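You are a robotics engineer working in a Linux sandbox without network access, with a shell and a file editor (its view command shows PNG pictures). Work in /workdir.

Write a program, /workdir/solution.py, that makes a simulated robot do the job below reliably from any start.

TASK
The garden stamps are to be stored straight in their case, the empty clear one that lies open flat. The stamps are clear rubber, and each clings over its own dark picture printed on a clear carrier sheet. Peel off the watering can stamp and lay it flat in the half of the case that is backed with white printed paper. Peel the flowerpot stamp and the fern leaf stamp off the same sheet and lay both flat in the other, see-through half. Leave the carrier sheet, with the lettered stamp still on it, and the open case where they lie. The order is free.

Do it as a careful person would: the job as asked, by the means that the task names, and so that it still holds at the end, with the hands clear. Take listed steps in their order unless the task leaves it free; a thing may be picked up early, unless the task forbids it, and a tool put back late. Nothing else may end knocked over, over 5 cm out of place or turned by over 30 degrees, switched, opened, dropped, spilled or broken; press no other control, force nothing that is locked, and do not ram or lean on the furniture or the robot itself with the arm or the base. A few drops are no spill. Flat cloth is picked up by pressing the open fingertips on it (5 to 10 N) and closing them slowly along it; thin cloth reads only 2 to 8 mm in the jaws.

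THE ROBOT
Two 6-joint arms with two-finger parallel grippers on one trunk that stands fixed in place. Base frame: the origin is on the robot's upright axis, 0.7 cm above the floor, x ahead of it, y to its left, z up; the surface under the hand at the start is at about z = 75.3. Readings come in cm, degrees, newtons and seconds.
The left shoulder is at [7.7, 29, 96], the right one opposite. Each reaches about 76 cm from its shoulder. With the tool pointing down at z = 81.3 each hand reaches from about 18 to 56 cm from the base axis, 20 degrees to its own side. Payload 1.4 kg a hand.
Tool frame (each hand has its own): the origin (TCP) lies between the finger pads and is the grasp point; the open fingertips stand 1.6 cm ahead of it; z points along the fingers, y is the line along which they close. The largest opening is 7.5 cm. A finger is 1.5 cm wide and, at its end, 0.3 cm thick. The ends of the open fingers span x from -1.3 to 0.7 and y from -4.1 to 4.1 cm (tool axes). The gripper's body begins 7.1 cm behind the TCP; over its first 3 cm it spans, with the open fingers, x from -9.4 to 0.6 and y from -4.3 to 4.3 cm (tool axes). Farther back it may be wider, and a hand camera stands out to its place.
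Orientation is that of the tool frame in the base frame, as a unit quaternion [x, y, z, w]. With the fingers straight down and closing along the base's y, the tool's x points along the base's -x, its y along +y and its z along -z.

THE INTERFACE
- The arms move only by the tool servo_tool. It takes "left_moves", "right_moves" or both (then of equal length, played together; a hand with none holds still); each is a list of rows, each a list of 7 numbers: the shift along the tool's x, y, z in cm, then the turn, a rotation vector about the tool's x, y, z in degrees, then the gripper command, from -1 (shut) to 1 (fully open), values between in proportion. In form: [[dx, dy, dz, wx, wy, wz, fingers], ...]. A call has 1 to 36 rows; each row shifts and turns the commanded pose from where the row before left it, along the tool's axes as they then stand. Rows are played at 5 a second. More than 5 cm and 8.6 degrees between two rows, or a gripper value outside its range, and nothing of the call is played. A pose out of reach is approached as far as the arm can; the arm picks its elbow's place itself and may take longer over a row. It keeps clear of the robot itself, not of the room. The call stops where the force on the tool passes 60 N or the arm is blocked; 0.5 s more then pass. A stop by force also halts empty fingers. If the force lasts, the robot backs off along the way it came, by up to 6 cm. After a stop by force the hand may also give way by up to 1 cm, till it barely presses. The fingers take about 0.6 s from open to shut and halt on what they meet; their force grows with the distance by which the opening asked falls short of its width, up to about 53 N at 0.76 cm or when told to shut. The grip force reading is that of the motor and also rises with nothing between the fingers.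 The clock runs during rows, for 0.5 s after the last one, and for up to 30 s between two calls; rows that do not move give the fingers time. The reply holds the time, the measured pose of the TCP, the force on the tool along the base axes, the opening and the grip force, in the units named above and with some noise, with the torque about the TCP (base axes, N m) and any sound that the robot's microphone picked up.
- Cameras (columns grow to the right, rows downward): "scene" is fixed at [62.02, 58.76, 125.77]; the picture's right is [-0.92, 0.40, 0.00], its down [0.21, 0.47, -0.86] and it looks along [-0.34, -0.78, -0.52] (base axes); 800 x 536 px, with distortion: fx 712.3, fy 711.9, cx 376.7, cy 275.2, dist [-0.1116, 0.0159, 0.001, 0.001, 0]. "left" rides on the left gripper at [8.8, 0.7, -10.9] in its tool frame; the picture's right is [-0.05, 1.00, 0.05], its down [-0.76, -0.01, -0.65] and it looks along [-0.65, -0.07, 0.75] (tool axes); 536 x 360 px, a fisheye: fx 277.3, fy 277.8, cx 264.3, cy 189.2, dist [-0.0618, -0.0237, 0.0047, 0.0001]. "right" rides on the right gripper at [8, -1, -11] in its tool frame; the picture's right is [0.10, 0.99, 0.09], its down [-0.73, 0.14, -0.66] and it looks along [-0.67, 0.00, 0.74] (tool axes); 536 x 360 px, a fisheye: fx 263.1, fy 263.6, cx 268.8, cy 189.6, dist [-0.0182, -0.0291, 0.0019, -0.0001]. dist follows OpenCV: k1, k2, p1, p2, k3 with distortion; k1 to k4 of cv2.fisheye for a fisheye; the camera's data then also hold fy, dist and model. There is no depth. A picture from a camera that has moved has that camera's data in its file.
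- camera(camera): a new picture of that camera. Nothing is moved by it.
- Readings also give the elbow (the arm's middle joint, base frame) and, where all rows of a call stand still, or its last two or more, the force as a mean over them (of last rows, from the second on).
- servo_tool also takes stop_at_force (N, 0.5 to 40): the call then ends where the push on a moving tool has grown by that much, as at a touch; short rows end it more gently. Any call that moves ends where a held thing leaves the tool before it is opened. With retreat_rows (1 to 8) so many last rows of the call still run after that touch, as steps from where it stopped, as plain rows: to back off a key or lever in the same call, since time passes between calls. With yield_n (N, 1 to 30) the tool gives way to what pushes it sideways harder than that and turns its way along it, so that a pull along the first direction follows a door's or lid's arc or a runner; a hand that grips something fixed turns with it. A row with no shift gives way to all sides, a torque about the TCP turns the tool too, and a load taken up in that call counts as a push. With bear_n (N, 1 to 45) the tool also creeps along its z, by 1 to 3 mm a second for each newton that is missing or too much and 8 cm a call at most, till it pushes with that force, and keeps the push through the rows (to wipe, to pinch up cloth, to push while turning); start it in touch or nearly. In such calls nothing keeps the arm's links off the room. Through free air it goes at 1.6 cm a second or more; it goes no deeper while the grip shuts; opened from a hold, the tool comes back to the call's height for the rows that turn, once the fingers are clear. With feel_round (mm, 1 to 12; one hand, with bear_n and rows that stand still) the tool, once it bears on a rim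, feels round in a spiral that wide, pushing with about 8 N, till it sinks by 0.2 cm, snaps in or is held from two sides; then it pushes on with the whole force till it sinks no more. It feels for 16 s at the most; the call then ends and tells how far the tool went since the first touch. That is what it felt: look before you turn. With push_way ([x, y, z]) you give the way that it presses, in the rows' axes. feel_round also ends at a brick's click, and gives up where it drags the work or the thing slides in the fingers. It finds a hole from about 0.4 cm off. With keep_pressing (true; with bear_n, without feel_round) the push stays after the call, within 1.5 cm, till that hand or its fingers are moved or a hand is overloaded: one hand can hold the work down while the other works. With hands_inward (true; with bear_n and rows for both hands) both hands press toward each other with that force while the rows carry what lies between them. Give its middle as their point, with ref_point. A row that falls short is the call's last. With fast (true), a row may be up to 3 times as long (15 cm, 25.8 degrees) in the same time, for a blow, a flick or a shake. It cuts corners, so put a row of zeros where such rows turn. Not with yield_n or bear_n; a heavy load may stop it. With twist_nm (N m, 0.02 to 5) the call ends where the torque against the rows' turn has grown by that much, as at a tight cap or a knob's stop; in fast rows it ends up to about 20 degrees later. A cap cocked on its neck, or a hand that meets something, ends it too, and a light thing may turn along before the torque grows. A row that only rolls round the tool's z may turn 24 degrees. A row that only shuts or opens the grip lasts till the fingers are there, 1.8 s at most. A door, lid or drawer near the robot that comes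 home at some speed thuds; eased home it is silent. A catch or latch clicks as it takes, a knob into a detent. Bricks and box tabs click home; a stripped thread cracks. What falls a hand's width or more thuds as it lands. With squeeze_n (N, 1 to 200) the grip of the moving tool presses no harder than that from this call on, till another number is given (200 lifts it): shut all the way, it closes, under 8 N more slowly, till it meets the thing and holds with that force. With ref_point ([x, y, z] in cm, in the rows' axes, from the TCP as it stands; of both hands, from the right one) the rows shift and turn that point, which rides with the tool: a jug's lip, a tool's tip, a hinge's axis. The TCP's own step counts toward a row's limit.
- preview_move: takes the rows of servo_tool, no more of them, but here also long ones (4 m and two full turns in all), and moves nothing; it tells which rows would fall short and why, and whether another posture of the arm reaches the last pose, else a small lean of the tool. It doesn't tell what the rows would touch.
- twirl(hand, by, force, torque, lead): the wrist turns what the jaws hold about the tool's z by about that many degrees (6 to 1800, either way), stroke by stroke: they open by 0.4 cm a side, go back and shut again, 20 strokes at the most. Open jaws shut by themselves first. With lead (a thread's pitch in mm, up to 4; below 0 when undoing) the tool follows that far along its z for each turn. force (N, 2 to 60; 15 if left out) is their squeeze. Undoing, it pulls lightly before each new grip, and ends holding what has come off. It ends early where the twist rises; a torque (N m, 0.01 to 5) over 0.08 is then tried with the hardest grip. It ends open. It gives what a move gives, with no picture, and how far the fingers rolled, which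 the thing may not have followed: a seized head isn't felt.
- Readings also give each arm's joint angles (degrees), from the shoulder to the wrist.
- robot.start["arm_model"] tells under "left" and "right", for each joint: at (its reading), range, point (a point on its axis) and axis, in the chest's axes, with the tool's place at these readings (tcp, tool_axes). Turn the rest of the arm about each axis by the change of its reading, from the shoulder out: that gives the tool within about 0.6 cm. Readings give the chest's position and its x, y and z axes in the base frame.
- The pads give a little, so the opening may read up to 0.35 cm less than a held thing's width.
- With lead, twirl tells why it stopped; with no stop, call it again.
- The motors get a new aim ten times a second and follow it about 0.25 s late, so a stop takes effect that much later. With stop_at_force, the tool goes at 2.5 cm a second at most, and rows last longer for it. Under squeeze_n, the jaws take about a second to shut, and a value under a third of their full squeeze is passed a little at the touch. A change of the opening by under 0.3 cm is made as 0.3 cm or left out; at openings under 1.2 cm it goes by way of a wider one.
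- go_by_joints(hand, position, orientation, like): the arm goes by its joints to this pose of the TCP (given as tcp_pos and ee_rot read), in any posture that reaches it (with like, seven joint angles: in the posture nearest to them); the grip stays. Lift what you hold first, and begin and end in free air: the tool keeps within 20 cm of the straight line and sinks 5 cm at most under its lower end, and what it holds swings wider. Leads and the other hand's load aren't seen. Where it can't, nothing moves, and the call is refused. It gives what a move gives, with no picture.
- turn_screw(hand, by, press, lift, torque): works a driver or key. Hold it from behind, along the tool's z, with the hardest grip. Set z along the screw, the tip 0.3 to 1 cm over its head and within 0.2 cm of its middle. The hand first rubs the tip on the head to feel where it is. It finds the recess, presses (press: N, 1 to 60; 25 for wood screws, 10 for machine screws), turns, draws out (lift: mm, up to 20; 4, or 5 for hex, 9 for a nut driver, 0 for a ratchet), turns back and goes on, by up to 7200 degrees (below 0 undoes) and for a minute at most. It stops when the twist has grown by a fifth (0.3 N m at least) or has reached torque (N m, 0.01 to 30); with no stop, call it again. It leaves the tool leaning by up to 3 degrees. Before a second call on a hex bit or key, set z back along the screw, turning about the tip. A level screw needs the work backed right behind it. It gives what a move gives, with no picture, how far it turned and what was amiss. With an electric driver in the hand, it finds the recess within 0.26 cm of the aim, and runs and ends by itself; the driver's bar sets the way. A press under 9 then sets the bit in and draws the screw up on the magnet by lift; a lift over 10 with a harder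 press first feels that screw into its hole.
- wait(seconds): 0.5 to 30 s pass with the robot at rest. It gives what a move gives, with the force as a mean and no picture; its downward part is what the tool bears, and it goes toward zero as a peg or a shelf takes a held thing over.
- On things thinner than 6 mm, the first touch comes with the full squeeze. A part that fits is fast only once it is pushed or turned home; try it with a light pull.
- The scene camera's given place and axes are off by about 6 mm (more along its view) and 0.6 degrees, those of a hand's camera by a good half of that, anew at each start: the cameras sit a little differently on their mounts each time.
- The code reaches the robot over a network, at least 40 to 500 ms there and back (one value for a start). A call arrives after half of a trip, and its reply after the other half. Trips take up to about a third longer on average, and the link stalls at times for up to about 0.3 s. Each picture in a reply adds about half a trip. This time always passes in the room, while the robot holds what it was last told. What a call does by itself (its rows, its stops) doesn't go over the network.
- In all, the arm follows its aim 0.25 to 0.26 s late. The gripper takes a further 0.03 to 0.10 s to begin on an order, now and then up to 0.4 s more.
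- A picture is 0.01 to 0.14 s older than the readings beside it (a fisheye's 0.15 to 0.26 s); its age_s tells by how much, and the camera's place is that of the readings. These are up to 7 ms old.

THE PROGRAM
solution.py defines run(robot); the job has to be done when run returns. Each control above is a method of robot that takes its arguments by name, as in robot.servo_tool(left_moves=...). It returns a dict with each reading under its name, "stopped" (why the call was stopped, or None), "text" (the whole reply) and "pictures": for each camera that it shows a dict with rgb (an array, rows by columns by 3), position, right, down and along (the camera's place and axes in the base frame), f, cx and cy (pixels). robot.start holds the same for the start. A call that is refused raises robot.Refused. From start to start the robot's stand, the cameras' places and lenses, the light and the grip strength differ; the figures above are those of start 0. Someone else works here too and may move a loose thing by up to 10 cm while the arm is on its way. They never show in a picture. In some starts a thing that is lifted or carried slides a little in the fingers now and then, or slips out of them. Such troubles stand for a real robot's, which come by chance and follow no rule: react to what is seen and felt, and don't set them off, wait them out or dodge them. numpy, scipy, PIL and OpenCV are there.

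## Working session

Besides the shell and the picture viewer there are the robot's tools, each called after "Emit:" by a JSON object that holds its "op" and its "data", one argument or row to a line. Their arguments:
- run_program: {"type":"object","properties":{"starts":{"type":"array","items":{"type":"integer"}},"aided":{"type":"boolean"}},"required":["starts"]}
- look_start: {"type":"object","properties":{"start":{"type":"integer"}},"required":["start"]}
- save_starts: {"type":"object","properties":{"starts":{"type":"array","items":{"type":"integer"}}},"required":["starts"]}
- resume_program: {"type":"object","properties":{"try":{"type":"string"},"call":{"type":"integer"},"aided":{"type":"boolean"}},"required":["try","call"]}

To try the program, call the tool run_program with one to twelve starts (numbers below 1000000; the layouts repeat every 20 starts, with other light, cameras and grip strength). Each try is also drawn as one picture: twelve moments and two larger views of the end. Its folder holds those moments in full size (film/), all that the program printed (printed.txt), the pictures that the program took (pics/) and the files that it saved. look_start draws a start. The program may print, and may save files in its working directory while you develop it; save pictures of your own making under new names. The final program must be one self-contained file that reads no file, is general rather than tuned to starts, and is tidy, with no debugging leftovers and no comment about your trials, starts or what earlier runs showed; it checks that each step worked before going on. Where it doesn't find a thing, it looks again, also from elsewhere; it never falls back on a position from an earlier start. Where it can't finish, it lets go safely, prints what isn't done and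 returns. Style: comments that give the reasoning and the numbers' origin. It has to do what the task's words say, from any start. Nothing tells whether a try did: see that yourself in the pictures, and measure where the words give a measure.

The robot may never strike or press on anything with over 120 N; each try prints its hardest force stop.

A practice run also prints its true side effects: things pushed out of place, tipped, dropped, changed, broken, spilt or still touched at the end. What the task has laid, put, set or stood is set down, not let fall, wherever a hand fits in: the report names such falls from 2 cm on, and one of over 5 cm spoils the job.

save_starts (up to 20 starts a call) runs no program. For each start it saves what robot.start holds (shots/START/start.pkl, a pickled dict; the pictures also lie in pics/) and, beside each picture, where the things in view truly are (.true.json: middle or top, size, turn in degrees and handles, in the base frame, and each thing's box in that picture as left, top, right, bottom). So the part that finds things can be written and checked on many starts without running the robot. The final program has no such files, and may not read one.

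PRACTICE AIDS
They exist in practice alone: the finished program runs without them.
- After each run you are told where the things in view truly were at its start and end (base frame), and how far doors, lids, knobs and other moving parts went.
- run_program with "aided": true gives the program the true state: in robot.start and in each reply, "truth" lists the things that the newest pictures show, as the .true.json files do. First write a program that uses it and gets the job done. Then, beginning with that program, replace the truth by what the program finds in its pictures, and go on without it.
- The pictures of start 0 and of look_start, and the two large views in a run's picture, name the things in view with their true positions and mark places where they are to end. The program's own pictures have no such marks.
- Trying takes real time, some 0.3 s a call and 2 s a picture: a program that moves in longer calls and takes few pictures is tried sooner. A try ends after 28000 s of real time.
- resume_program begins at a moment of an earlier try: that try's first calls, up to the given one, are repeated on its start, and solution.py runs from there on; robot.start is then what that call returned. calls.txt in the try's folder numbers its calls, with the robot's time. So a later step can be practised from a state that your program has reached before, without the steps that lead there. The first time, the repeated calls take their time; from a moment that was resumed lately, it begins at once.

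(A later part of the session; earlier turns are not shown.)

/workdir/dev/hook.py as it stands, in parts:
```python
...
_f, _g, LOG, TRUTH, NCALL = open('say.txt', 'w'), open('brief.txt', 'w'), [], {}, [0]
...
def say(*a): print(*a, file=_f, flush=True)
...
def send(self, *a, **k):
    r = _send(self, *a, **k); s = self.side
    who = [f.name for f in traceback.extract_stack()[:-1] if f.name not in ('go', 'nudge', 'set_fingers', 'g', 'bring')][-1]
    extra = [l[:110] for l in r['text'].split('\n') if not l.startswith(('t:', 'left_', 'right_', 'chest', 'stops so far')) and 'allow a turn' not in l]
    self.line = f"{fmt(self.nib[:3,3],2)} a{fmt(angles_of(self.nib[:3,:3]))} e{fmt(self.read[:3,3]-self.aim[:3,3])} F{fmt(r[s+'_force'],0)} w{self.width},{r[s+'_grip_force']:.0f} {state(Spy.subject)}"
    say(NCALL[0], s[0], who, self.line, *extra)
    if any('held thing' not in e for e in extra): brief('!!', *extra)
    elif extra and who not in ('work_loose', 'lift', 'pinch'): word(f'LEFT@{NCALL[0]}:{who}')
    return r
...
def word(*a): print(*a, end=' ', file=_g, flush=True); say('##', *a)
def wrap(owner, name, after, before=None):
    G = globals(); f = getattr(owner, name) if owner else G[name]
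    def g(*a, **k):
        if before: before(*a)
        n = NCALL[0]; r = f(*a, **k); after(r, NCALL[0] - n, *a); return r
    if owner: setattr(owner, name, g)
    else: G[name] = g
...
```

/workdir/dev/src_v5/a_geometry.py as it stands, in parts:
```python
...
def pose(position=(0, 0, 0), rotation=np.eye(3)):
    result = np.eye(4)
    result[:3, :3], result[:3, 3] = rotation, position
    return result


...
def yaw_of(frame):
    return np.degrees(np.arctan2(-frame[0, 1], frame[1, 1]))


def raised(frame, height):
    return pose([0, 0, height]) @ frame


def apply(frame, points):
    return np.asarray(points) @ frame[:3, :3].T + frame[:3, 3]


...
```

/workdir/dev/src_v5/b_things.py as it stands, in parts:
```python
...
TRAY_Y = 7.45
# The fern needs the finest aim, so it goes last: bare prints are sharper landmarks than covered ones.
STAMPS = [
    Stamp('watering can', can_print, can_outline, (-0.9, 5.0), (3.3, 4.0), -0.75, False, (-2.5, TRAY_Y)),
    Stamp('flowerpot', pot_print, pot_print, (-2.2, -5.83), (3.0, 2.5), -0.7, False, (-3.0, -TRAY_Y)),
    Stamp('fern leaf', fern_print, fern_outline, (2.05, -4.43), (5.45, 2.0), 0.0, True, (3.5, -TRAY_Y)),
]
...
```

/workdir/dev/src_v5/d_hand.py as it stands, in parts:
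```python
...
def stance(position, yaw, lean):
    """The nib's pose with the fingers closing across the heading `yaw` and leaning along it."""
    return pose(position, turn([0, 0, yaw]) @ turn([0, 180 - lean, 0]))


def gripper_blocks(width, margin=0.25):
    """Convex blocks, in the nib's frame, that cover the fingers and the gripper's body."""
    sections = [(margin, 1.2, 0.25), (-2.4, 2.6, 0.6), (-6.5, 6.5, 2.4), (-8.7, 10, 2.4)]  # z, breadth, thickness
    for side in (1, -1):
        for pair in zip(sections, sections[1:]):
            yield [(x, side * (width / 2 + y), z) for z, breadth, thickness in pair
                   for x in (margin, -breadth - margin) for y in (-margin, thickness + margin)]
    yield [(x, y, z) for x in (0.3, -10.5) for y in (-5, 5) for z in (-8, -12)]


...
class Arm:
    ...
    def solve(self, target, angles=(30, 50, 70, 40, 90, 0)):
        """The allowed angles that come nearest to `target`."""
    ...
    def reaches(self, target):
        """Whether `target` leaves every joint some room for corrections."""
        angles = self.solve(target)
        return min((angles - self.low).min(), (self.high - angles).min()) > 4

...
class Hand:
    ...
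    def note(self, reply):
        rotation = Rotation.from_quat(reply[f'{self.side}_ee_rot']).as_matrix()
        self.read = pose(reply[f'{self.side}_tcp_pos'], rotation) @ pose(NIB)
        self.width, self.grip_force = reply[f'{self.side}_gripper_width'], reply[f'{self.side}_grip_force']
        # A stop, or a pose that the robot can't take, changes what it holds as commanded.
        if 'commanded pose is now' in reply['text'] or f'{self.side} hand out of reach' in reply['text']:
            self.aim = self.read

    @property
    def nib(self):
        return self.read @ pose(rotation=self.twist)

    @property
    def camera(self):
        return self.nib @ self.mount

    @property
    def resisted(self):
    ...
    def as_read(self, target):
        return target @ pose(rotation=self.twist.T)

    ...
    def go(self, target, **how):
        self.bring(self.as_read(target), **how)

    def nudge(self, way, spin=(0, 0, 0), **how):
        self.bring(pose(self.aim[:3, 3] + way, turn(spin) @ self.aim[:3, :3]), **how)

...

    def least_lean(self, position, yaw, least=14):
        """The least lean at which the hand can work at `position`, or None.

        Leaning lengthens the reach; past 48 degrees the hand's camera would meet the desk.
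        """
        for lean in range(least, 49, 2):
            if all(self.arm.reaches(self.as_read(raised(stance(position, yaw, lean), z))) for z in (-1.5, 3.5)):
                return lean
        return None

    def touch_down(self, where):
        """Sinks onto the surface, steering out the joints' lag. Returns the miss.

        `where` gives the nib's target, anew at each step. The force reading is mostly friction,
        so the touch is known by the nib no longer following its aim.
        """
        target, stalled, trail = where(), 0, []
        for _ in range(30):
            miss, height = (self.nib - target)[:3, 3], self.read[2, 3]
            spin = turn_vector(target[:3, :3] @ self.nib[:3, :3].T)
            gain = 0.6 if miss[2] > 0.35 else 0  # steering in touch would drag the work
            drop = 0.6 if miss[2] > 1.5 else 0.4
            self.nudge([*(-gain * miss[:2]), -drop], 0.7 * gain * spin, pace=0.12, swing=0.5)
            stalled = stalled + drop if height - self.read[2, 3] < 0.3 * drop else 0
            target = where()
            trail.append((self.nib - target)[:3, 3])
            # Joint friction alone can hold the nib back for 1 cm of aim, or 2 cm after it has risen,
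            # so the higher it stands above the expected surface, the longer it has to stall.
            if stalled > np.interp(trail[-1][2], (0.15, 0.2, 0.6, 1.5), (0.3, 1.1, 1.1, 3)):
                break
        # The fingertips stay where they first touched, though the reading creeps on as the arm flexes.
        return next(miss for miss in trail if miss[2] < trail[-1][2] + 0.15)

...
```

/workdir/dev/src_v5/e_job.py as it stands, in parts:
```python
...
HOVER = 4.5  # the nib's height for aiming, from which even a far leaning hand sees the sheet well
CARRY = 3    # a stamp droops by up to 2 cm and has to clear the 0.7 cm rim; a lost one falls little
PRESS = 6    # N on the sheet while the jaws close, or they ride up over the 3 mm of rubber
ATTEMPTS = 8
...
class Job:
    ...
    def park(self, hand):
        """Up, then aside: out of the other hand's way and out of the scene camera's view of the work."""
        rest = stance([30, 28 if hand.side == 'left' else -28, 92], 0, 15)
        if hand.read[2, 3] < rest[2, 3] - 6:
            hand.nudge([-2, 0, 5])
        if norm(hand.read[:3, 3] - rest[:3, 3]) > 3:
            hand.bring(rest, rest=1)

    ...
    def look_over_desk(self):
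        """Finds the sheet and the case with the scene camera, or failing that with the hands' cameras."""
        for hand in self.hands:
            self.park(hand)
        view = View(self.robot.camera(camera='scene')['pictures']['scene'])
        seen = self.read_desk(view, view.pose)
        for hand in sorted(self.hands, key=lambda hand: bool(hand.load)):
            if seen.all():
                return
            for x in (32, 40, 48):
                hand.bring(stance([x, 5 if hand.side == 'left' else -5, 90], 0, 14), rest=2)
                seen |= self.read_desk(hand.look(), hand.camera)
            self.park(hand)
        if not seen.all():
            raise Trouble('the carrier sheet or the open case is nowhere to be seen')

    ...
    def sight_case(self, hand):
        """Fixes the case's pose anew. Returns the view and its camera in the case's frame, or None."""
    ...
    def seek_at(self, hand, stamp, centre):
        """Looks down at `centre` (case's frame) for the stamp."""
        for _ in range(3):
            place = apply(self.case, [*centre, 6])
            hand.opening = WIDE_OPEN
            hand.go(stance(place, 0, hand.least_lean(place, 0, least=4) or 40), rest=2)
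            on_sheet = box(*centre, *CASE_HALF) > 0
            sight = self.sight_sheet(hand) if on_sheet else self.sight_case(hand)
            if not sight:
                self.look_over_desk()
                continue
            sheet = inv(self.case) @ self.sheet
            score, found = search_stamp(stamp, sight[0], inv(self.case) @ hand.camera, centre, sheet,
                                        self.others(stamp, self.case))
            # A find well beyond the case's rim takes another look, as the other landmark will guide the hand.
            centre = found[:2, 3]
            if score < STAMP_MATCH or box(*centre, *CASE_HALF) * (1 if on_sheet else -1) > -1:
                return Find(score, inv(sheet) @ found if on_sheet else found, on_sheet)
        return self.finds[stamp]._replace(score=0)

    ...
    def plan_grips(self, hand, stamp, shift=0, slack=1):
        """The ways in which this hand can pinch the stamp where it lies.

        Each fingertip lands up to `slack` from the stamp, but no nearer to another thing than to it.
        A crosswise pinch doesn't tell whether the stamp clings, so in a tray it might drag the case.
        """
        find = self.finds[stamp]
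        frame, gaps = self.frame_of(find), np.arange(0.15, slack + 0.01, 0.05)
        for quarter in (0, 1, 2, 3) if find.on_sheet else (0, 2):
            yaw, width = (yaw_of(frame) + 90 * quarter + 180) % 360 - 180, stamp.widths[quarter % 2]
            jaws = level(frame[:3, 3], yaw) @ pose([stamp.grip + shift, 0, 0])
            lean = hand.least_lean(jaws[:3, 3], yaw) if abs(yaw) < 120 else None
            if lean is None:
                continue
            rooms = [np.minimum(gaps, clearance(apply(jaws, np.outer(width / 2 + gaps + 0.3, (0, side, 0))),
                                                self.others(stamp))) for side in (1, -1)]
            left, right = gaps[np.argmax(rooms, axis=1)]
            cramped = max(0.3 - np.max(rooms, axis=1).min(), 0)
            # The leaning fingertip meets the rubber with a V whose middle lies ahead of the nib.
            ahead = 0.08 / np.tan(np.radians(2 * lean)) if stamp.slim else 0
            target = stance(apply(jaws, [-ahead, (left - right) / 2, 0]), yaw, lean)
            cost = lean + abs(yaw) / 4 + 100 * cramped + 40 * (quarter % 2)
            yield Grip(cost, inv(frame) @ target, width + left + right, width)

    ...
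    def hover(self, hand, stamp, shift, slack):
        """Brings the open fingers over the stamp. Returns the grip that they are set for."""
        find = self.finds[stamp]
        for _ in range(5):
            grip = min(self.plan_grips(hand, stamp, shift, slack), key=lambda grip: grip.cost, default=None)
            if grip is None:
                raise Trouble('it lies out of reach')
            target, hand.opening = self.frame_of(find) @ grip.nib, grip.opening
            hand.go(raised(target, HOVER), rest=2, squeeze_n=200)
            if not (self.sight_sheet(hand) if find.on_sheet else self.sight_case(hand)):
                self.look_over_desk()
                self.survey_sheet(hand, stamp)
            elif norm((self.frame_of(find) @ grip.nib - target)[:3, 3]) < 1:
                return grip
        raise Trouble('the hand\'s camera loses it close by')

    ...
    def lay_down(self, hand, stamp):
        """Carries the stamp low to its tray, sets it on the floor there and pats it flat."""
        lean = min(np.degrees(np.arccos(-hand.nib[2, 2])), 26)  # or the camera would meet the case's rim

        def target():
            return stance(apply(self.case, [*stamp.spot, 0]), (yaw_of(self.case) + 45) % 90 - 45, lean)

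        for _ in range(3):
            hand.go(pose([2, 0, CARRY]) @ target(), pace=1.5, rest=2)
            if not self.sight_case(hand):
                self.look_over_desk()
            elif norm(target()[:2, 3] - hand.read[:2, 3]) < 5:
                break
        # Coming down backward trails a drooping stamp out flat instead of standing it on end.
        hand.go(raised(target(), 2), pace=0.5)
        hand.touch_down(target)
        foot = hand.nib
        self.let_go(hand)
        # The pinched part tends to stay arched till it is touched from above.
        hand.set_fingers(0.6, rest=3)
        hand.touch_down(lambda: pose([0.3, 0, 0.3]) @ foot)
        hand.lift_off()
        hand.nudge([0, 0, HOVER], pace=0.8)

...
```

```bash
cd /workdir && python3 - <<'E'
p='src/d_hand.py'; s=open(p).read()
s=s.replace('''def gripper_blocks(''','''def clear_of_trunk(nib):
    """Whether the hand's camera keeps off the shelf on the robot's trunk, as the robot demands.

    Else it shortens small rows without a word. The measures are those at which preview_move objects:
    the camera's middle within 3.8 cm of a block that reaches to x = 14.5 and up to z = 82.8.
    """
    x, _, z = apply(nib, [8.2, 0, -12.5])
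    return np.hypot(max(x - 14.5, 0), max(z - 82.8, 0)) > 4.1


def gripper_blocks(''')
s=s.replace('''        angles = self.solve(target)
        return min((angles''','''        angles = self.solve(target)
        return clear_of_trunk(target) and min((angles''')
old=s[s.index("    def least_lean("):s.index("    def touch_down(")]
s=s.replace(old,'''    def lean_at(self, position, yaw, wish, otherwise=None):
        """The lean nearest to `wish` at which the hand can work at `position`.

        More lean lengthens the reach, but past 48 degrees the hand's camera would meet the desk.
        Less lean takes the camera away from the trunk.
        """
        for lean in sorted(range(-8, 49, 2), key=lambda lean: abs(lean - wish)):
            if all(self.arm.reaches(self.as_read(raised(stance(position, yaw, lean), z))) for z in (-1.5, 3.5)):
                return lean
        return otherwise

''')
s=s.replace('''    def nudge(''','''    def float_to(self, target, **how):
        """Comes to rest in free air. There the arm lags by 1.2 cm at most; more means that the aim was lost track of."""
        self.go(target, rest=2, **how)
        if norm((self.read - self.aim)[:3, 3]) > 1.8:
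            self.aim = self.read
            self.go(target, rest=2)

    def nudge(''')
open(p,'w').write(s)

p='src/e_job.py'; s=open(p).read()
s=s.replace('''PRESS = 6 ''','''LEAN = 14    # at least this much, so that the nib is surely the fingers' lowest point
PRESS = 6 ''')
s=s.replace("hand.go(stance(place, 0, hand.least_lean(place, 0, least=4) or 40), rest=2)","hand.float_to(stance(place, 0, hand.lean_at(place, 0, 4, otherwise=40)))")
s=s.replace("hand.least_lean(jaws[:3, 3], yaw)","hand.lean_at(jaws[:3, 3], yaw, LEAN)")
s=s.replace("np.radians(2 * lean))","np.radians(2 * max(lean, 4)))").replace("cost = lean + abs(yaw)","cost = abs(lean - LEAN) + abs(yaw)")
s=s.replace("hand.go(raised(target, HOVER), rest=2, squeeze_n=200)","hand.float_to(raised(target, HOVER), squeeze_n=200)")
s=s.replace("90], 0, 14), rest=2)","90], 0, LEAN), rest=2)").replace("92], 0, 15)","92], 0, LEAN)")
old=s[s.index("        lean = min(np.degrees(np.arccos"):s.index("        hand.go(raised(target(), 2)")]
s=s.replace(old,'''        held_lean = min(np.degrees(np.arccos(-hand.nib[2, 2])), 26)  # or the camera would meet the case's rim

        def over(x, height):
            place, yaw = apply(self.case, [x, stamp.spot[1], 0]), (yaw_of(self.case) + 45) % 90 - 45
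            return raised(stance(place, yaw, hand.lean_at(place, yaw, held_lean, otherwise=held_lean)), height)

        for _ in range(3):
            before = self.case.copy()
            hand.float_to(over(2, CARRY), pace=1.5)  # from here the camera sees most of the case
            if not self.sight_case(hand):
                self.look_over_desk()
            elif norm((self.case - before)[:2, 3]) < 3:
                break
        # Coming down backward trails a drooping stamp out flat instead of standing it on end.
        target = over(stamp.spot[0], 0)
        hand.go(pose([2, 0, CARRY]) @ target, pace=1.5)
''')
s=s.replace('''        hand.go(raised(target(), 2), pace=0.5)
        hand.touch_down(target)
''','''        hand.go(raised(target, 2), pace=0.5)
        hand.touch_down(lambda: target)
''')
open(p,'w').write(s)
p='src/b_things.py'; s=open(p).read()
s=s.replace("(-2.5, TRAY_Y)","(1.0, TRAY_Y)").replace("(-3.0, -TRAY_Y)","(4.0, -TRAY_Y)").replace("(3.5, -TRAY_Y)","(-1.0, -TRAY_Y)")
s=s.replace('''than covered ones.
STAMPS''','''than covered ones.
# It gets the spot nearest to the robot, where the hand has to tilt it, as it is too narrow to tip over.
STAMPS''')
open(p,'w').write(s)
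E
sed -i "s/'set_fingers', 'g', 'bring')/'set_fingers', 'g', 'bring', 'float_to')/" dev/hook.py; grep -n "least_lean" src/*.py
python3 - <<'E'
import glob,numpy as np
v=[]
for f in glob.glob('/workdir/runs/03[1234]_*/say.txt'):
    if '105' in f or '108' in f: continue
    for l in open(f):
        w=l.split()
        if len(w)>6 and w[2] in('hover','seek_at','lay_down'): v.append((round(float(np.linalg.norm(np.float64(w[5][1:].split(',')))),2),f[14:-8],w[0],w[2]))
v.sort(reverse=True); print(len(v),v[:30],v[100])
E
sh dev/mk.sh
```

```text
899 [(3.65, '032_start9', '392', 'hover'), (3.24, '032_start9', '319', 'hover'), (3.17, '032_start9', '354', 'hover'), (3.03, '032_start9', '390', 'hover'), (2.49, '033_start1', '842', 'lay_down'), (2.33, '034_start102', '199', 'hover'), (2.16, '031_start9', '736', 'hover'), (1.93, '033_start1', '852', 'lay_down'), (1.87, '031_start40', '240', 'hover'), (1.84, '033_start5', '118', 'hover'), (1.84, '033_start5', '111', 'hover'), (1.8, '032_start42', '407', 'hover'), (1.76, '033_start5', '125', 'hover'), (1.75, '033_start1', '847', 'lay_down'), (1.75, '033_start1', '791', 'lay_down'), (1.74, '033_start5', '280', 'hover'), (1.73, '033_start5', '87', 'seek_at'), (1.73, '033_start5', '104', 'hover'), (1.66, '031_start44', '359', 'seek_at'), (1.64, '033_start5', '278', 'seek_at'), (1.64, '033_start1', '723', 'lay_down'), (1.61, '033_start5', '133', 'hover'), (1.55, '032_start44', '1156', 'hover'), (1.54, '033_start1', '660', 'lay_down'), (1.52, '031_start44', '303', 'seek_at'), (1.51, '033_start5', '97', 'hover'), (1.49, '033_start1', '755', 'lay_down'), (1.47, '033_start1', '771', 'lay_down'), (1.46, '034_start104', '277', 'seek_at'), (1.44, '033_start1', '794', 'hover')] (1.05, '033_start1', '581', 'hover')
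```

```bash
cd /workdir && f() { grep -v "^FIT\|truth\|^CASE\|^##" runs/$1/say.txt | awk -v a=$2 -v b=$3 '$1>=a && $1<=b {print $1,$2,$3,$4,$5,$6,$7}'; echo; }; f 034_start102 193 210; f 032_start9 316 328; f 032_start9 388 398; f 031_start9 733 744; f 033_start5 52 62
```

```text
193 r seek_at 42.74,-5.96,82.44 a0.3,3.9,-0.5 e-0.1,0.1,0.3 F-5,-4,-0
195 r seek_at 41.13,-5.26,81.24 a0.1,2.8,-1.2 e-0.2,-0.4,-0.6 F6,4,-1
196 fern:     
197 r hover 65.75,-0.97,81.43 a3.2,47.5,0.2 e-0.1,0.4,0.2 F4,3,0
199 r hover 64.67,-1.35,78.08 a2.3,43.4,-1.2 e-0.6,-0.5,-2.2 F7,3,-2
202 r touch_down 65.43,-0.71,78.99 a1.9,45.3,-0.4 e-0.3,-0.4,-0.7 F-12,-7,1
204 r touch_down 65.39,-0.53,78.37 a2.0,45.4,-0.4 e-0.2,-0.4,-0.7 F1,0,-1
206 r touch_down 65.23,-0.55,77.53 a2.0,45.7,-0.3 e-0.3,-0.5,-1.0 F-0,-1,0
208 r touch_down 65.47,-0.37,77.51 a2.1,46.5,0.1 e-0.1,-0.4,-0.6 F4,2,0
210 r touch_down 65.38,-0.40,77.11 a2.2,46.5,0.0 e-0.1,-0.5,-0.6 F4,1,0

316 l let_go 57.22,12.65,75.92 a2.1,18.4,-0.8 e-0.6,0.3,-2.4 F-0,-1,1
317 l let_go 55.79,13.13,78.83 a2.1,15.2,0.5 e-2.0,0.8,-4.0 F0,-0,-2
318 l _run 55.78,13.13,78.81 a2.1,15.1,0.5 e-2.0,0.8,-4.0 F-1,-0,-3
319 l hover 55.58,2.39,77.82 a1.9,25.8,-0.1 e-1.9,0.8,-2.5 F-1,2,-0
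322 l touch_down 56.82,1.88,77.34 a2.1,26.9,0.0 e-1.5,0.8,-2.4 F-2,2,2
324 l touch_down 56.89,1.75,76.98 a1.9,26.8,-0.2 e-1.5,0.8,-2.3 F-4,2,2
326 l touch_down 56.81,1.82,76.56 a1.9,26.6,-0.1 e-1.7,0.9,-2.3 F-12,8,2
328 l touch_down 56.94,1.72,76.16 a2.2,27.1,-0.5 e-1.6,0.9,-2.3 F-6,4,2

388 l let_go 54.94,3.73,76.84 a-1.3,30.7,-2.1 e-1.9,1.2,-4.0 F6,-3,-4
389 l _run 55.02,3.66,76.95 a-1.3,30.8,-2.3 e-1.8,1.1,-3.9 F4,-4,-3
390 l hover 55.66,14.05,77.98 a1.6,14.5,0.3 e-1.4,1.0,-2.5 F-7,2,1
392 l hover 55.47,15.21,77.15 a-0.0,13.6,0.6 e-1.7,0.9,-3.1 F2,-2,0
395 l touch_down 56.61,14.82,77.29 a-0.2,14.5,0.1 e-1.5,0.9,-2.5 F-8,2,2
397 l touch_down 56.88,14.72,76.67 a-0.3,14.4,0.0 e-1.6,1.0,-2.5 F-8,2,1

734 l hover 60.44,3.21,80.44 a3.5,29.6,0.2 e-0.3,-0.2,0.3 F-5,3,0
736 l hover 60.54,3.40,79.32 a3.9,29.5,0.8 e-1.0,-0.2,-1.9 F8,-5,-2
739 l touch_down 61.00,3.34,79.49 a4.1,30.8,0.4 e-0.9,-0.3,-1.1 F-0,-1,-2
741 l touch_down 61.17,3.50,78.80 a4.1,31.6,0.1 e-0.8,-0.2,-1.2 F5,-4,-0
743 l touch_down 61.01,3.43,78.20 a4.0,31.7,0.1 e-0.7,-0.2,-1.2 F6,-4,-1

52 r lay_down 26.46,3.30,78.61 a-5.8,12.4,-0.6 e-0.2,-0.2,-0.6 F2,4,-1
54 r lay_down 25.32,3.99,78.08 a-5.9,12.6,0.1 e-0.0,-0.0,-0.1 F1,2,1
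55 r touch_down 25.46,4.28,78.04 a-5.9,12.9,0.7 e0.1,0.3,0.4 F1,1,1
56 r touch_down 25.29,3.93,77.22 a-5.7,12.9,0.0 e-0.0,0.1,0.2 F-1,-4,2
57 r touch_down 25.34,4.03,76.92 a-6.0,13.1,0.2 e-0.0,0.1,0.3 F-1,-1,2
58 r touch_down 25.37,4.06,76.53 a-6.1,13.1,0.4 e0.0,0.2,0.3 F-0,-1,2
59 r touch_down 25.33,4.01,76.36 a-6.1,13.1,0.2 e-0.0,0.1,0.6 F-1,-3,1
60 r touch_down 25.33,4.01,76.36 a-6.1,13.1,0.2 e-0.0,0.1,1.0 F-1,-3,2
61 r lift_off 25.23,3.86,76.49 a-6.1,12.8,-0.2 e-0.1,-0.2,0.1 F1,2,-1
62 r lift_off 25.09,3.61,76.57 a-6.1,12.6,-0.8 e-0.2,-0.4,-0.2 F-0,2,-2
```

```bash
cd /workdir; f() { grep -v "^FIT\|truth\|^CASE\|^##" runs/$1/say.txt | awk -v a=$2 -v b=$3 '$1>=a && $1<=b {print $1,$2,$3,$4,$5,$6,$7,$8,$14,$15,$16,$17}'; echo; }; f 032_start9 300 317 | grep -v pinch; python3 - <<'E'
import glob,numpy as np
# persistent offset: mean e over the free part of each touch_down
v=[]
for f in glob.glob('/workdir/runs/03[01234]_*/say.txt'):
    run=[]
    for l in open(f):
        w=l.split()
        if len(w)>6 and w[1] in 'lr':
            if w[2]=='touch_down': run.append(np.float64(w[5][1:].split(','))); n=w[0]
            else:
                if len(run)>=8: m=np.median(run[1:-3],axis=0); v.append((round(float(np.linalg.norm(m)),1),f[15:17]+'/'+f[23:-8],n,m.round(1).tolist()))
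                run=[]
v.sort(reverse=True); seen=set()
for a in v:
    if a[1] not in seen: seen.add(a[1]); print(a) if len(seen)<12 else 0
print(len(v))
E
```

```text
300 l work_loose 57.81,12.42,75.81 a2.4,22.3,-0.7 e2.4,-0.8,3.0 F1,-0,8 w3.37,30    
301 l work_loose 57.84,12.42,75.69 a2.4,15.9,-0.0 e1.9,-0.6,2.7 F-10,4,6 w3.37,30    
302 l work_loose 57.77,12.41,75.82 a2.3,23.1,-0.6 e2.4,-0.8,3.0 F6,-2,8 w3.37,30    
303 l work_loose 57.82,12.45,75.70 a2.4,16.2,0.1 e1.9,-0.6,2.7 F-8,3,5 w3.33,30    
304 l work_loose 57.74,12.41,75.85 a2.3,25.1,-0.9 e2.5,-0.9,3.1 F5,-2,7 w3.37,30    
305 l work_loose 57.79,12.47,75.72 a2.3,16.3,-0.1 e1.8,-0.6,2.7 F-8,3,6 w3.33,29    
306 l work_loose 57.71,12.46,75.90 a2.3,26.8,-1.0 e2.7,-0.8,3.3 F4,-2,8 w3.33,29    
307 l work_loose 57.76,12.46,75.69 a2.3,15.9,0.1 e1.8,-0.6,2.7 F-11,4,4 w3.33,29    
308 l let_go 57.82,12.32,75.94 a2.1,16.2,0.1 e0.0,0.0,0.0 F0,0,-0 w3.63,0 left hand out of
309 l lift_off 57.82,12.32,75.94 a2.1,16.2,0.1 e0.0,-0.0,0.0 F-0,0,-0 w3.63,0    
310 l lift_off 57.82,12.47,75.86 a2.1,19.6,-1.3 e-0.0,0.2,-0.5 F9,-3,6 w3.63,0    
311 l lift_off 57.78,12.47,75.84 a2.1,19.6,-1.3 e-0.0,0.2,-0.9 F1,-1,6 w3.63,0    
312 l lift_off 57.78,12.46,75.88 a2.1,19.6,-1.3 e-0.0,0.1,-1.3 F2,-0,3 w3.63,0    
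313 l lift_off 57.77,12.46,75.95 a2.1,19.6,-1.3 e-0.1,0.1,-1.6 F-1,-0,2 w3.63,0    
314 l lift_off 57.61,12.47,75.94 a2.1,19.3,-1.1 e-0.2,0.1,-2.0 F-2,1,-0 w3.63,0    
315 l lift_off 57.27,12.64,75.92 a2.1,18.5,-0.8 e-0.6,0.3,-2.4 F-2,1,0 w3.63,0    
316 l let_go 57.22,12.65,75.92 a2.1,18.4,-0.8 e-0.6,0.3,-2.4 F-0,-1,1 w4.74,0    
317 l let_go 55.79,13.13,78.83 a2.1,15.2,0.5 e-2.0,0.8,-4.0 F0,-0,-2 w4.74,0    

(5.1, '34/108', '140', [0.4, 0.2, 5.1])
(4.6, '34/105', '677', [0.9, 0.5, 4.5])
(2.1, '33/5', '307', [-0.1, 0.1, 2.1])
(1.5, '34/109', '107', [-0.7, -0.1, -1.3])
(1.4, '32/44', '715', [-0.6, -0.2, -1.3])
(1.4, '31/9', '757', [-0.6, 0.0, -1.2])
(1.4, '30/9', '763', [-0.6, 0.2, -1.3])
(1.4, '30/4', '941', [-0.6, -0.2, -1.3])
(1.3, '34/104', '300', [-0.6, -0.1, -1.1])
(1.3, '34/100', '204', [-0.3, -0.3, -1.2])
(1.3, '32/9', '531', [-0.8, 0.1, -1.1])
548
```

```bash
cd /workdir && grep -h "out of reach" runs/0[23]*/say.txt | grep -v "^##" | sed 's/^\([0-9]* . [a-z_]*\) .*\(left\|right\) hand out of reach, approached as far as the arm can/\1/' | cut -c1-150 | tail -22; grep -l "out of reach" runs/0[23]*/say.txt | tr '\n' ' '
```

```text
158 r touch_down: row 1 (row 1: the arm is stretched; short by 0.3 cm
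829 l let_go: row 4 (row 4: the arm is stretched; short by 0.8 cm 
308 l let_go: row 1 (row 1: the arm can't take that pose from this
822 l stand_on: row 6 (row 6: the arm would meet the robot's body; s
834 l lift_off: row 2 (row 2: the arm would meet the robot's body; s
857 l lay_down: row 36 (row 36: the arm would meet the robot's body;
975 l lay_down: row 3 (row 3: the arm would meet the other arm; shor
976 l seek_at: row 1 (row 1: the arm would meet the other arm; shor
runs/029_start4/say.txt runs/032_start9/say.txt runs/033_start1/say.txt 
```

```bash
cd /workdir && python3 - <<'E'
p='src/d_hand.py'; s=open(p).read()
old=s[s.index("    def float_to("):s.index("    def nudge(")]
s=s.replace(old,'''    def float_to(self, target, **how):
        """Comes to rest in free air, and checks there that the robot's aim is still the one kept here.

        Friction and sag make the arm lag by 1.5 cm; more than that, thrice over, is no lag.
        """
        self.go(target, rest=2, **how)
        lags = []
        for rise in (1.5, -1.5, 0):
            if norm(self.lag) < 1.8:
                return
            lags.append(self.lag)
            self.nudge([0, 0, rise], pace=0.3, rest=2)
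        self.aim = pose(np.mean(lags, axis=0)) @ self.aim
        self.go(target, rest=2)

''')
old=s[s.index("        # A stop, or a pose that"):s.index("    @property\n    def nib")]
s=s.replace(old,'''        # A stop, or a pose that the robot misses by more than the arm is ever strained, moves its aim.
        missed = f'{self.side} hand out of reach' in reply['text'] and norm(self.lag) > 5
        if missed or 'commanded pose is now' in reply['text']:
            self.aim = self.read

    @property
    def lag(self):
        return (self.read - self.aim)[:3, 3]

''')
open(p,'w').write(s)
E
cat >> dev/hook.py <<'E'
wrap(Hand, 'float_to', lambda r, n, h, *a: n > 1 and word(f'LAG{n}@{NCALL[0]}'))
E
sh dev/mk.sh; grep -c "LAG{n}" solution.py
```

```text
1
```

Emit:
{"op": "run_program", "data": {
  "starts": [105,108,102,125,104],
  "aided": true
}}

```text
start 105: the program ran to its end; ended at 355 s after 242 calls; force stops 0; side effects: none; picture: runs/036_start105/film.png
truly, at the start (base frame, cm): watering can stamp middle [44.5, 0.4, 76.2], turned -5.0 degrees; garden stamp case cover tray top [27.0, 3.9, 76.1], turned -95.0 degrees; flowerpot stamp middle [41.6, -10.2, 76.2], turned -5.0 degrees; garden stamp case base tray top [25.6, -10.9, 76.1], turned -95.0 degrees; fern stamp middle [45.9, -9.2, 76.2], turned -5.0 degrees; garden stamp case lid middle [27.1, 4.5, 76.1], turned to 90.0 degrees (shut 0.0, open 90.0); garden stamp case sleeve middle [27.0, 4.1, 75.9], turned to -0.0 degrees (shut 0.0, open 5.0); garden stamp case spine middle [26.3, -3.4, 75.9], turned to 90.0 degrees (shut 0.0, open 90.0); garden stamp case middle [25.6, -11.0, 76.2], turned -95.0 degrees; thank-you stamp middle [44.3, -4.0, 76.2], turned -5.0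 degrees; watering can stamp sheet middle [44.3, -4.6, 76.0], turned -5.0 degrees; cardstock sheet middle [51.6, 19.8, 75.9], its own corners [[43.6, 27.4, 75.9], [41.7, 14.8, 75.9], [59.6, 12.2, 75.9], [61.5, 24.8, 75.9]], 100% lying open; tea stamp case spine middle [59.6, -32.2, 77.2], turned to -0.0 degrees (shut 0.0, open 90.0); tea stamp case sleeve middle [59.0, -38.8, 77.9], turned to -0.0 degrees (shut 0.0, open 5.0); tea stamp case lid middle [58.9, -39.3, 77.7], turned to -0.0 degrees (shut 0.0, open 90.0); tea stamp case middle [59.0, -38.9, 76.8], turned -95.0 degrees
truly, at the end (base frame, cm): watering can stamp middle [30.0, 3.1, 76.3], turned -8.0 degrees; garden stamp case cover tray top [27.0, 3.9, 76.1], turned -95.0 degrees; flowerpot stamp middle [30.2, -11.7, 76.3], turned -7.0 degrees; garden stamp case base tray top [25.6, -11.0, 76.1], turned -95.0 degrees; fern stamp middle [24.3, -11.3, 76.3], turned -6.0 degrees; garden stamp case middle [25.6, -11.1, 76.2], turned -95.0 degrees; cardstock sheet middle [51.6, 19.8, 75.9], its own corners [[43.6, 27.4, 75.9], [41.7, 14.8, 75.9], [59.6, 12.2, 75.9], [61.5, 24.8, 75.9]], 100% lying open; garden stamp case lid middle [27.0, 4.5, 76.1], turned to 90.0 degrees (shut 0.0, open 90.0); garden stamp case sleeve middle [27.0, 4.0, 75.9], turned to -0.0 degrees (shut 0.0, open 5.0); cardstock sheet middle [53.5, 35.2, 75.9], its own corners [[44.9, 42.1, 75.9], [44.1, 29.4, 75.9], [62.2, 28.3, 75.9], [62.9, 41.0, 75.9]], 100% lying open; garden stamp case spine middle [26.3, -3.5, 75.9], turned to 90.0 degrees (shut 0.0, open 90.0); watering can stamp sheet middle [44.3, -5.1, 76.1], turned -5.0 degrees; thank-you stamp middle [44.3, -4.6, 76.2], turned -5.0 degrees; tea stamp case spine middle [59.6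, -32.2, 77.2], turned to -0.0 degrees (shut 0.0, open 90.0); tea stamp case sleeve middle [59.0, -38.8, 77.9], turned to -0.0 degrees (shut 0.0, open 5.0); tea stamp case lid middle [58.9, -39.3, 77.7], turned to -0.0 degrees (shut 0.0, open 90.0)
truly, parts that move: garden stamp case lid turns from 0 (shut) to 90 (open) degrees: 90 at the start, 90 to 90 on the way, 90 at the end; garden stamp case sleeve turns from 0 (shut) to 5 (open) degrees: -0 at the start, -0 to -0 on the way, -0 at the end; garden stamp case spine turns from 0 (shut) to 90 (open) degrees: 90 at the start, 90 to 90 on the way, 90 at the end; tea stamp case spine turns from 0 (shut) to 90 (open) degrees: -0 at the start, -0 to -0 on the way, -0 at the end; tea stamp case sleeve turns from 0 (shut) to 5 (open) degrees: -0 at the start, -0 to -0 on the way, -0 at the end; tea stamp case lid turns from 0 (shut) to 90 (open) degrees: -0 at the start, -0 to -0 on the way, -0 at the end; butterfly stamp case spine turns from 0 (shut) to 90 (open) degrees: 0 at the start, 0 to 0 on the way, 0 at the end; leaf stamp case spine turns from 0 (shut) to 90 (open) degrees: 0 at the start, 0 to 0 on the way, 0 at the end

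start 108: the program ran to its end; ended at 459 s after 257 calls; force stops 0; side effects: none; picture: runs/036_start108/film.png
truly, at the start (base frame, cm): watering can stamp middle [44.1, 6.1, 75.8], turned 1.0 degrees; garden stamp case cover tray top [26.4, 7.7, 75.8], turned -89.0 degrees; flowerpot stamp middle [42.3, -4.8, 75.8], turned 1.0 degrees; garden stamp case base tray top [26.6, -7.2, 75.8], turned -89.0 degrees; fern stamp middle [46.6, -3.3, 75.8], turned 1.0 degrees; garden stamp case lid middle [26.4, 8.4, 75.7], turned to 90.0 degrees (shut 0.0, open 90.0); garden stamp case sleeve middle [26.4, 7.9, 75.5], turned to -0.0 degrees (shut 0.0, open 5.0); thank-you stamp middle [44.5, 1.7, 75.8], turned 1.0 degrees; watering can stamp sheet middle [44.5, 1.1, 75.7], turned 1.0 degrees; cardstock sheet middle [49.1, 26.1, 75.5], its own corners [[40.4, 32.8, 75.5], [39.9, 20.2, 75.5], [57.9, 19.4, 75.5], [58.4, 32.1, 75.5]], 100% lying open; garden stamp case spine middle [26.5, 0.3, 75.6], turned to 90.0 degrees (shut 0.0, open 90.0); garden stamp case middle [26.6, -7.3, 75.8], turned -89.0 degrees; desk mat middle [61.8, 1.3, 75.6], turned -89.0 degrees; cardstock sheet middle [49.5, 41.6, 75.5], its own corners [[40.1, 47.6, 75.5], [40.7, 34.9, 75.5], [58.8, 35.7, 75.5], [58.2, 48.4, 75.5]], 100% lying open; butterfly stamp case spine middle [70.9, 30.5, 85.8], turned to 0.0 degrees (shut 0.0, open 90.0); snowflake stamp case spine middle [71.0, 33.3, 85.8], turned to 0.0 degrees (shut 0.0, open 90.0)
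truly, at the end (base frame, cm): watering can stamp middle [28.8, 8.0, 75.9], turned 0.0 degrees; garden stamp case cover tray top [26.4, 7.8, 75.8], turned -90.0 degrees; flowerpot stamp middle [31.2, -6.9, 75.9], turned -2.0 degrees; garden stamp case base tray top [26.5, -7.1, 75.8], turned -90.0 degrees; fern stamp middle [25.5, -6.7, 75.9], turned -2.0 degrees; cardstock sheet middle [49.1, 26.1, 75.5], its own corners [[40.4, 32.8, 75.5], [39.9, 20.2, 75.5], [57.9, 19.4, 75.5], [58.4, 32.1, 75.5]], 100% lying open; garden stamp case lid middle [26.4, 8.4, 75.7], turned to 90.0 degrees (shut 0.0, open 90.0); garden stamp case middle [26.5, -7.3, 75.8], turned -90.0 degrees; garden stamp case sleeve middle [26.4, 7.9, 75.5], turned to -0.0 degrees (shut 0.0, open 5.0); cardstock sheet middle [49.5, 41.6, 75.5], its own corners [[40.1, 47.6, 75.5], [40.7, 34.9, 75.5], [58.8, 35.7, 75.5], [58.2, 48.4, 75.5]], 100% lying open; garden stamp case spine middle [26.5, 0.4, 75.6], turned to 90.0 degrees (shut 0.0, open 90.0); grid paper pad middle [55.0, -45.8, 75.9], turned -89.0 degrees; thank-you stamp middle [44.6, 0.5, 75.9], turned 2.0 degrees; watering can stamp sheet middle [44.6, -0.1, 75.7], turned 2.0 degrees; tea stamp case sleeve middle [62.7, -31.4, 77.5], turned to -0.0 degrees (shut 0.0, open 5.0); tea stamp case lid middle [62.7, -31.9, 77.3], turned to -0.0 degrees (shut 0.0, open 90.0)
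truly, parts that move: garden stamp case lid turns from 0 (shut) to 90 (open) degrees: 90 at the start, 90 to 90 on the way, 90 at the end; garden stamp case sleeve turns from 0 (shut) to 5 (open) degrees: -0 at the start, -0 to -0 on the way, -0 at the end; garden stamp case spine turns from 0 (shut) to 90 (open) degrees: 90 at the start, 90 to 90 on the way, 90 at the end; butterfly stamp case spine turns from 0 (shut) to 90 (open) degrees: 0 at the start, 0 to 0 on the way, 0 at the end; snowflake stamp case spine turns from 0 (shut) to 90 (open) degrees: 0 at the start, 0 to 0 on the way, 0 at the end; tea stamp case spine turns from 0 (shut) to 90 (open) degrees: -0 at the start, -0 to -0 on the way, -0 at the end; tea stamp case sleeve turns from 0 (shut) to 5 (open) degrees: -0 at the start, -0 to -0 on the way, -0 at the end; tea stamp case lid turns from 0 (shut) to 90 (open) degrees: -0 at the start, -0 to -0 on the way, -0 at the end

start 102: the program ran to its end; ended at 1021 s after 781 calls; force stops 0; side effects: none; picture: runs/036_start102/film.png
truly, at the start (base frame, cm): watering can stamp middle [62.1, 8.3, 76.1], turned 5.0 degrees; garden stamp case cover tray top [44.3, 8.8, 76.1], turned -85.0 degrees; flowerpot stamp middle [61.0, -2.6, 76.1], turned 5.0 degrees; garden stamp case base tray top [45.5, -6.1, 76.1], turned -85.0 degrees; fern stamp middle [65.2, -0.9, 76.1], turned 5.0 degrees; garden stamp case middle [45.5, -6.2, 76.1], turned -85.0 degrees; garden stamp case lid middle [44.2, 9.4, 76.0], turned to 90.0 degrees (shut 0.0, open 90.0); garden stamp case sleeve middle [44.3, 8.9, 75.8], turned to -0.0 degrees (shut 0.0, open 5.0); garden stamp case spine middle [44.9, 1.4, 75.9], turned to 90.0 degrees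 (shut 0.0, open 90.0); watering can stamp sheet middle [62.8, 3.3, 76.0], turned 5.0 degrees; thank-you stamp middle [62.7, 3.9, 76.1], turned 5.0 degrees
truly, at the end (base frame, cm): watering can stamp middle [46.4, 9.2, 76.2], turned 2.0 degrees; garden stamp case cover tray top [44.2, 8.8, 76.1], turned -85.0 degrees; flowerpot stamp middle [50.1, -6.1, 76.2], turned 4.0 degrees; garden stamp case base tray top [45.4, -6.1, 76.1], turned -85.0 degrees; fern stamp middle [43.5, -6.7, 76.2], turned 4.0 degrees; garden stamp case lid middle [44.2, 9.4, 76.0], turned to 90.0 degrees (shut 0.0, open 90.0); garden stamp case sleeve middle [44.2, 8.9, 75.8], turned to -0.0 degrees (shut 0.0, open 5.0); garden stamp case middle [45.4, -6.2, 76.1], turned -85.0 degrees; garden stamp case spine middle [44.8, 1.4, 75.9], turned to 90.0 degrees (shut 0.0, open 90.0); cardstock sheet middle [65.8, 28.7, 75.8], its own corners [[56.5, 34.8, 75.8], [56.9, 22.1, 75.8], [75.0, 22.6, 75.8], [74.6, 35.3, 75.8]], 100% lying open; cardstock sheet middle [65.0, 44.2, 75.8], its own corners [[55.3, 49.4, 75.8], [56.8, 36.8, 75.8], [74.7, 38.9, 75.8], [73.3, 51.5, 75.8]], 100% lying open
truly, parts that move: garden stamp case lid turns from 0 (shut) to 90 (open) degrees: 90 at the start, 90 to 90 on the way, 90 at the end; garden stamp case sleeve turns from 0 (shut) to 5 (open) degrees: -0 at the start, -0 to -0 on the way, -0 at the end; garden stamp case spine turns from 0 (shut) to 90 (open) degrees: 90 at the start, 90 to 90 on the way, 90 at the end; tea stamp case spine turns from 0 (shut) to 90 (open) degrees: -0 at the start, -0 to -0 on the way, -0 at the end; tea stamp case sleeve turns from 0 (shut) to 5 (open) degrees: -0 at the start, -0 to -0 on the way, -0 at the end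; tea stamp case lid turns from 0 (shut) to 90 (open) degrees: -0 at the start, -0 to -0 on the way, -0 at the end

start 125: the program ran to its end; ended at 344 s after 249 calls; force stops 0; side effects: none; picture: runs/036_start125/film.png
truly, at the start (base frame, cm): watering can stamp middle [44.5, 0.4, 76.2], turned -5.0 degrees; garden stamp case cover tray top [27.0, 3.9, 76.1], turned -95.0 degrees; flowerpot stamp middle [41.6, -10.2, 76.2], turned -5.0 degrees; garden stamp case base tray top [25.6, -10.9, 76.1], turned -95.0 degrees; fern stamp middle [45.9, -9.2, 76.2], turned -5.0 degrees; garden stamp case lid middle [27.1, 4.5, 76.1], turned to 90.0 degrees (shut 0.0, open 90.0); garden stamp case sleeve middle [27.0, 4.1, 75.9], turned to -0.0 degrees (shut 0.0, open 5.0); garden stamp case spine middle [26.3, -3.4, 75.9], turned to 90.0 degrees (shut 0.0, open 90.0); garden stamp case middle [25.6, -11.0, 76.2], turned -95.0 degrees; tea stamp case spine middle [59.6, -32.2, 77.2], turned to -0.0 degrees (shut 0.0, open 90.0); thank-you stamp middle [44.3, -4.0, 76.2], turned -5.0 degrees; watering can stamp sheet middle [44.3, -4.6, 76.0], turned -5.0 degrees; tea stamp case sleeve middle [59.0, -38.8, 77.9], turned to -0.0 degrees (shut 0.0, open 5.0); tea stamp case lid middle [58.9, -39.3, 77.7], turned to -0.0 degrees (shut 0.0, open 90.0); tea stamp case middle [59.0, -38.9, 76.8], turned -95.0 degrees; cardstock sheet middle [51.6, 19.8, 75.9], its own corners [[43.6, 27.4, 75.9], [41.7, 14.8, 75.9], [59.6, 12.2, 75.9], [61.5, 24.8, 75.9]], 100% lying open
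truly, at the end (base frame, cm): watering can stamp middle [29.8, 3.3, 76.3], turned -8.0 degrees; garden stamp case cover tray top [27.0, 3.8, 76.1], turned -95.0 degrees; flowerpot stamp middle [30.3, -12.1, 76.3], turned -8.0 degrees; garden stamp case base tray top [25.5, -11.0, 76.1], turned -95.0 degrees; fern stamp middle [24.8, -11.1, 76.3], turned -6.0 degrees; garden stamp case middle [25.5, -11.2, 76.2], turned -95.0 degrees; cardstock sheet middle [51.6, 19.8, 75.9], its own corners [[43.6, 27.4, 75.9], [41.7, 14.8, 75.9], [59.6, 12.2, 75.9], [61.5, 24.8, 75.9]], 100% lying open; garden stamp case lid middle [27.0, 4.4, 76.1], turned to 90.0 degrees (shut 0.0, open 90.0); cardstock sheet middle [53.5, 35.2, 75.9], its own corners [[44.9, 42.1, 75.9], [44.1, 29.4, 75.9], [62.2, 28.3, 75.9], [62.9, 41.0, 75.9]], 100% lying open; garden stamp case sleeve middle [27.0, 3.9, 75.9], turned to -0.0 degrees (shut 0.0, open 5.0); garden stamp case spine middle [26.2, -3.6, 75.9], turned to 90.0 degrees (shut 0.0, open 90.0); watering can stamp sheet middle [44.3, -4.9, 76.1], turned -5.0 degrees; thank-you stamp middle [44.3, -4.3, 76.2], turned -5.0 degrees; tea stamp case spine middle [59.6, -32.2, 77.2], turned to -0.0 degrees (shut 0.0, open 90.0); tea stamp case sleeve middle [59.0, -38.8, 77.9], turned to -0.0 degrees (shut 0.0, open 5.0); tea stamp case lid middle [58.9, -39.3, 77.7], turned to -0.0 degrees (shut 0.0, open 90.0)
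truly, parts that move: garden stamp case lid turns from 0 (shut) to 90 (open) degrees: 90 at the start, 90 to 90 on the way, 90 at the end; garden stamp case sleeve turns from 0 (shut) to 5 (open) degrees: -0 at the start, -0 to -0 on the way, -0 at the end; garden stamp case spine turns from 0 (shut) to 90 (open) degrees: 90 at the start, 90 to 90 on the way, 90 at the end; tea stamp case spine turns from 0 (shut) to 90 (open) degrees: -0 at the start, -0 to -0 on the way, -0 at the end; tea stamp case sleeve turns from 0 (shut) to 5 (open) degrees: -0 at the start, -0 to -0 on the way, -0 at the end; tea stamp case lid turns from 0 (shut) to 90 (open) degrees: -0 at the start, -0 to -0 on the way, -0 at the end; butterfly stamp case spine turns from 0 (shut) to 90 (open) degrees: 0 at the start, 0 to 0 on the way, 0 at the end; leaf stamp case spine turns from 0 (shut) to 90 (open) degrees: 0 at the start, 0 to 0 on the way, 0 at the end

start 104: the program ran to its end; ended at 596 s after 372 calls; force stops 0; side effects: none; picture: runs/036_start104/film.png
truly, at the start (base frame, cm): watering can stamp middle [60.1, 10.0, 77.3], turned 6.0 degrees; garden stamp case cover tray top [42.2, 10.0, 77.2], turned -84.0 degrees; flowerpot stamp middle [59.3, -1.0, 77.3], turned 6.0 degrees; garden stamp case base tray top [43.8, -4.8, 77.2], turned -84.0 degrees; fern stamp middle [63.4, 0.9, 77.3], turned 6.0 degrees; garden stamp case middle [43.8, -4.9, 77.3], turned -84.0 degrees; garden stamp case spine middle [43.0, 2.7, 77.1], turned to 90.0 degrees (shut 0.0, open 90.0); garden stamp case lid middle [42.2, 10.6, 77.2], turned to 90.0 degrees (shut 0.0, open 90.0); garden stamp case sleeve middle [42.2, 10.2, 77.0], turned to -0.0 degrees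 (shut 0.0, open 5.0); watering can stamp sheet middle [60.9, 5.0, 77.2], turned 6.0 degrees; thank-you stamp middle [60.8, 5.6, 77.3], turned 6.0 degrees; cardstock sheet middle [63.2, 30.4, 77.0], its own corners [[53.9, 36.3, 77.0], [54.5, 23.6, 77.0], [72.6, 24.6, 77.0], [71.9, 37.2, 77.0]], 100% lying open
truly, at the end (base frame, cm): watering can stamp middle [45.2, 10.7, 77.4], turned 1.0 degrees; garden stamp case cover tray top [42.3, 9.9, 77.3], turned -85.0 degrees; flowerpot stamp middle [48.6, -4.6, 77.4], turned 6.0 degrees; garden stamp case base tray top [43.7, -5.0, 77.2], turned -85.0 degrees; fern stamp middle [42.6, -5.2, 77.4], turned 3.0 degrees; garden stamp case lid middle [42.3, 10.5, 77.2], turned to 90.0 degrees (shut 0.0, open 90.0); garden stamp case sleeve middle [42.3, 10.0, 77.0], turned to -0.0 degrees (shut 0.0, open 5.0); garden stamp case middle [43.7, -5.1, 77.3], turned -85.0 degrees; garden stamp case spine middle [43.0, 2.5, 77.1], turned to 90.0 degrees (shut 0.0, open 90.0); cardstock sheet middle [63.2, 30.4, 77.0], its own corners [[53.9, 36.3, 77.0], [54.5, 23.6, 77.0], [72.6, 24.6, 77.0], [71.9, 37.2, 77.0]], 100% lying open; cardstock sheet middle [62.1, 45.9, 77.0], its own corners [[52.3, 50.9, 77.0], [54.0, 38.3, 77.0], [71.9, 40.9, 77.0], [70.2, 53.4, 77.0]], 100% lying open; thank-you stamp middle [60.6, 4.5, 77.4], turned 7.0 degrees; watering can stamp sheet middle [60.7, 3.9, 77.2], turned 7.0 degrees
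truly, parts that move: garden stamp case spine turns from 0 (shut) to 90 (open) degrees: 90 at the start, 90 to 90 on the way, 90 at the end; garden stamp case lid turns from 0 (shut) to 90 (open) degrees: 90 at the start, 90 to 90 on the way, 90 at the end; garden stamp case sleeve turns from 0 (shut) to 5 (open) degrees: -0 at the start, -0 to -0 on the way, -0 at the end; butterfly stamp case spine turns from 0 (shut) to 90 (open) degrees: 0 at the start, 0 to 0 on the way, 0 at the end; tea stamp case spine turns from 0 (shut) to 90 (open) degrees: -0 at the start, -0 to -0 on the way, -0 at the end; tea stamp case sleeve turns from 0 (shut) to 5 (open) degrees: -0 at the start, -0 to -0 on the way, -0 at the end; tea stamp case lid turns from 0 (shut) to 90 (open) degrees: -0 at the start, -0 to -0 on the way, -0 at the end
```

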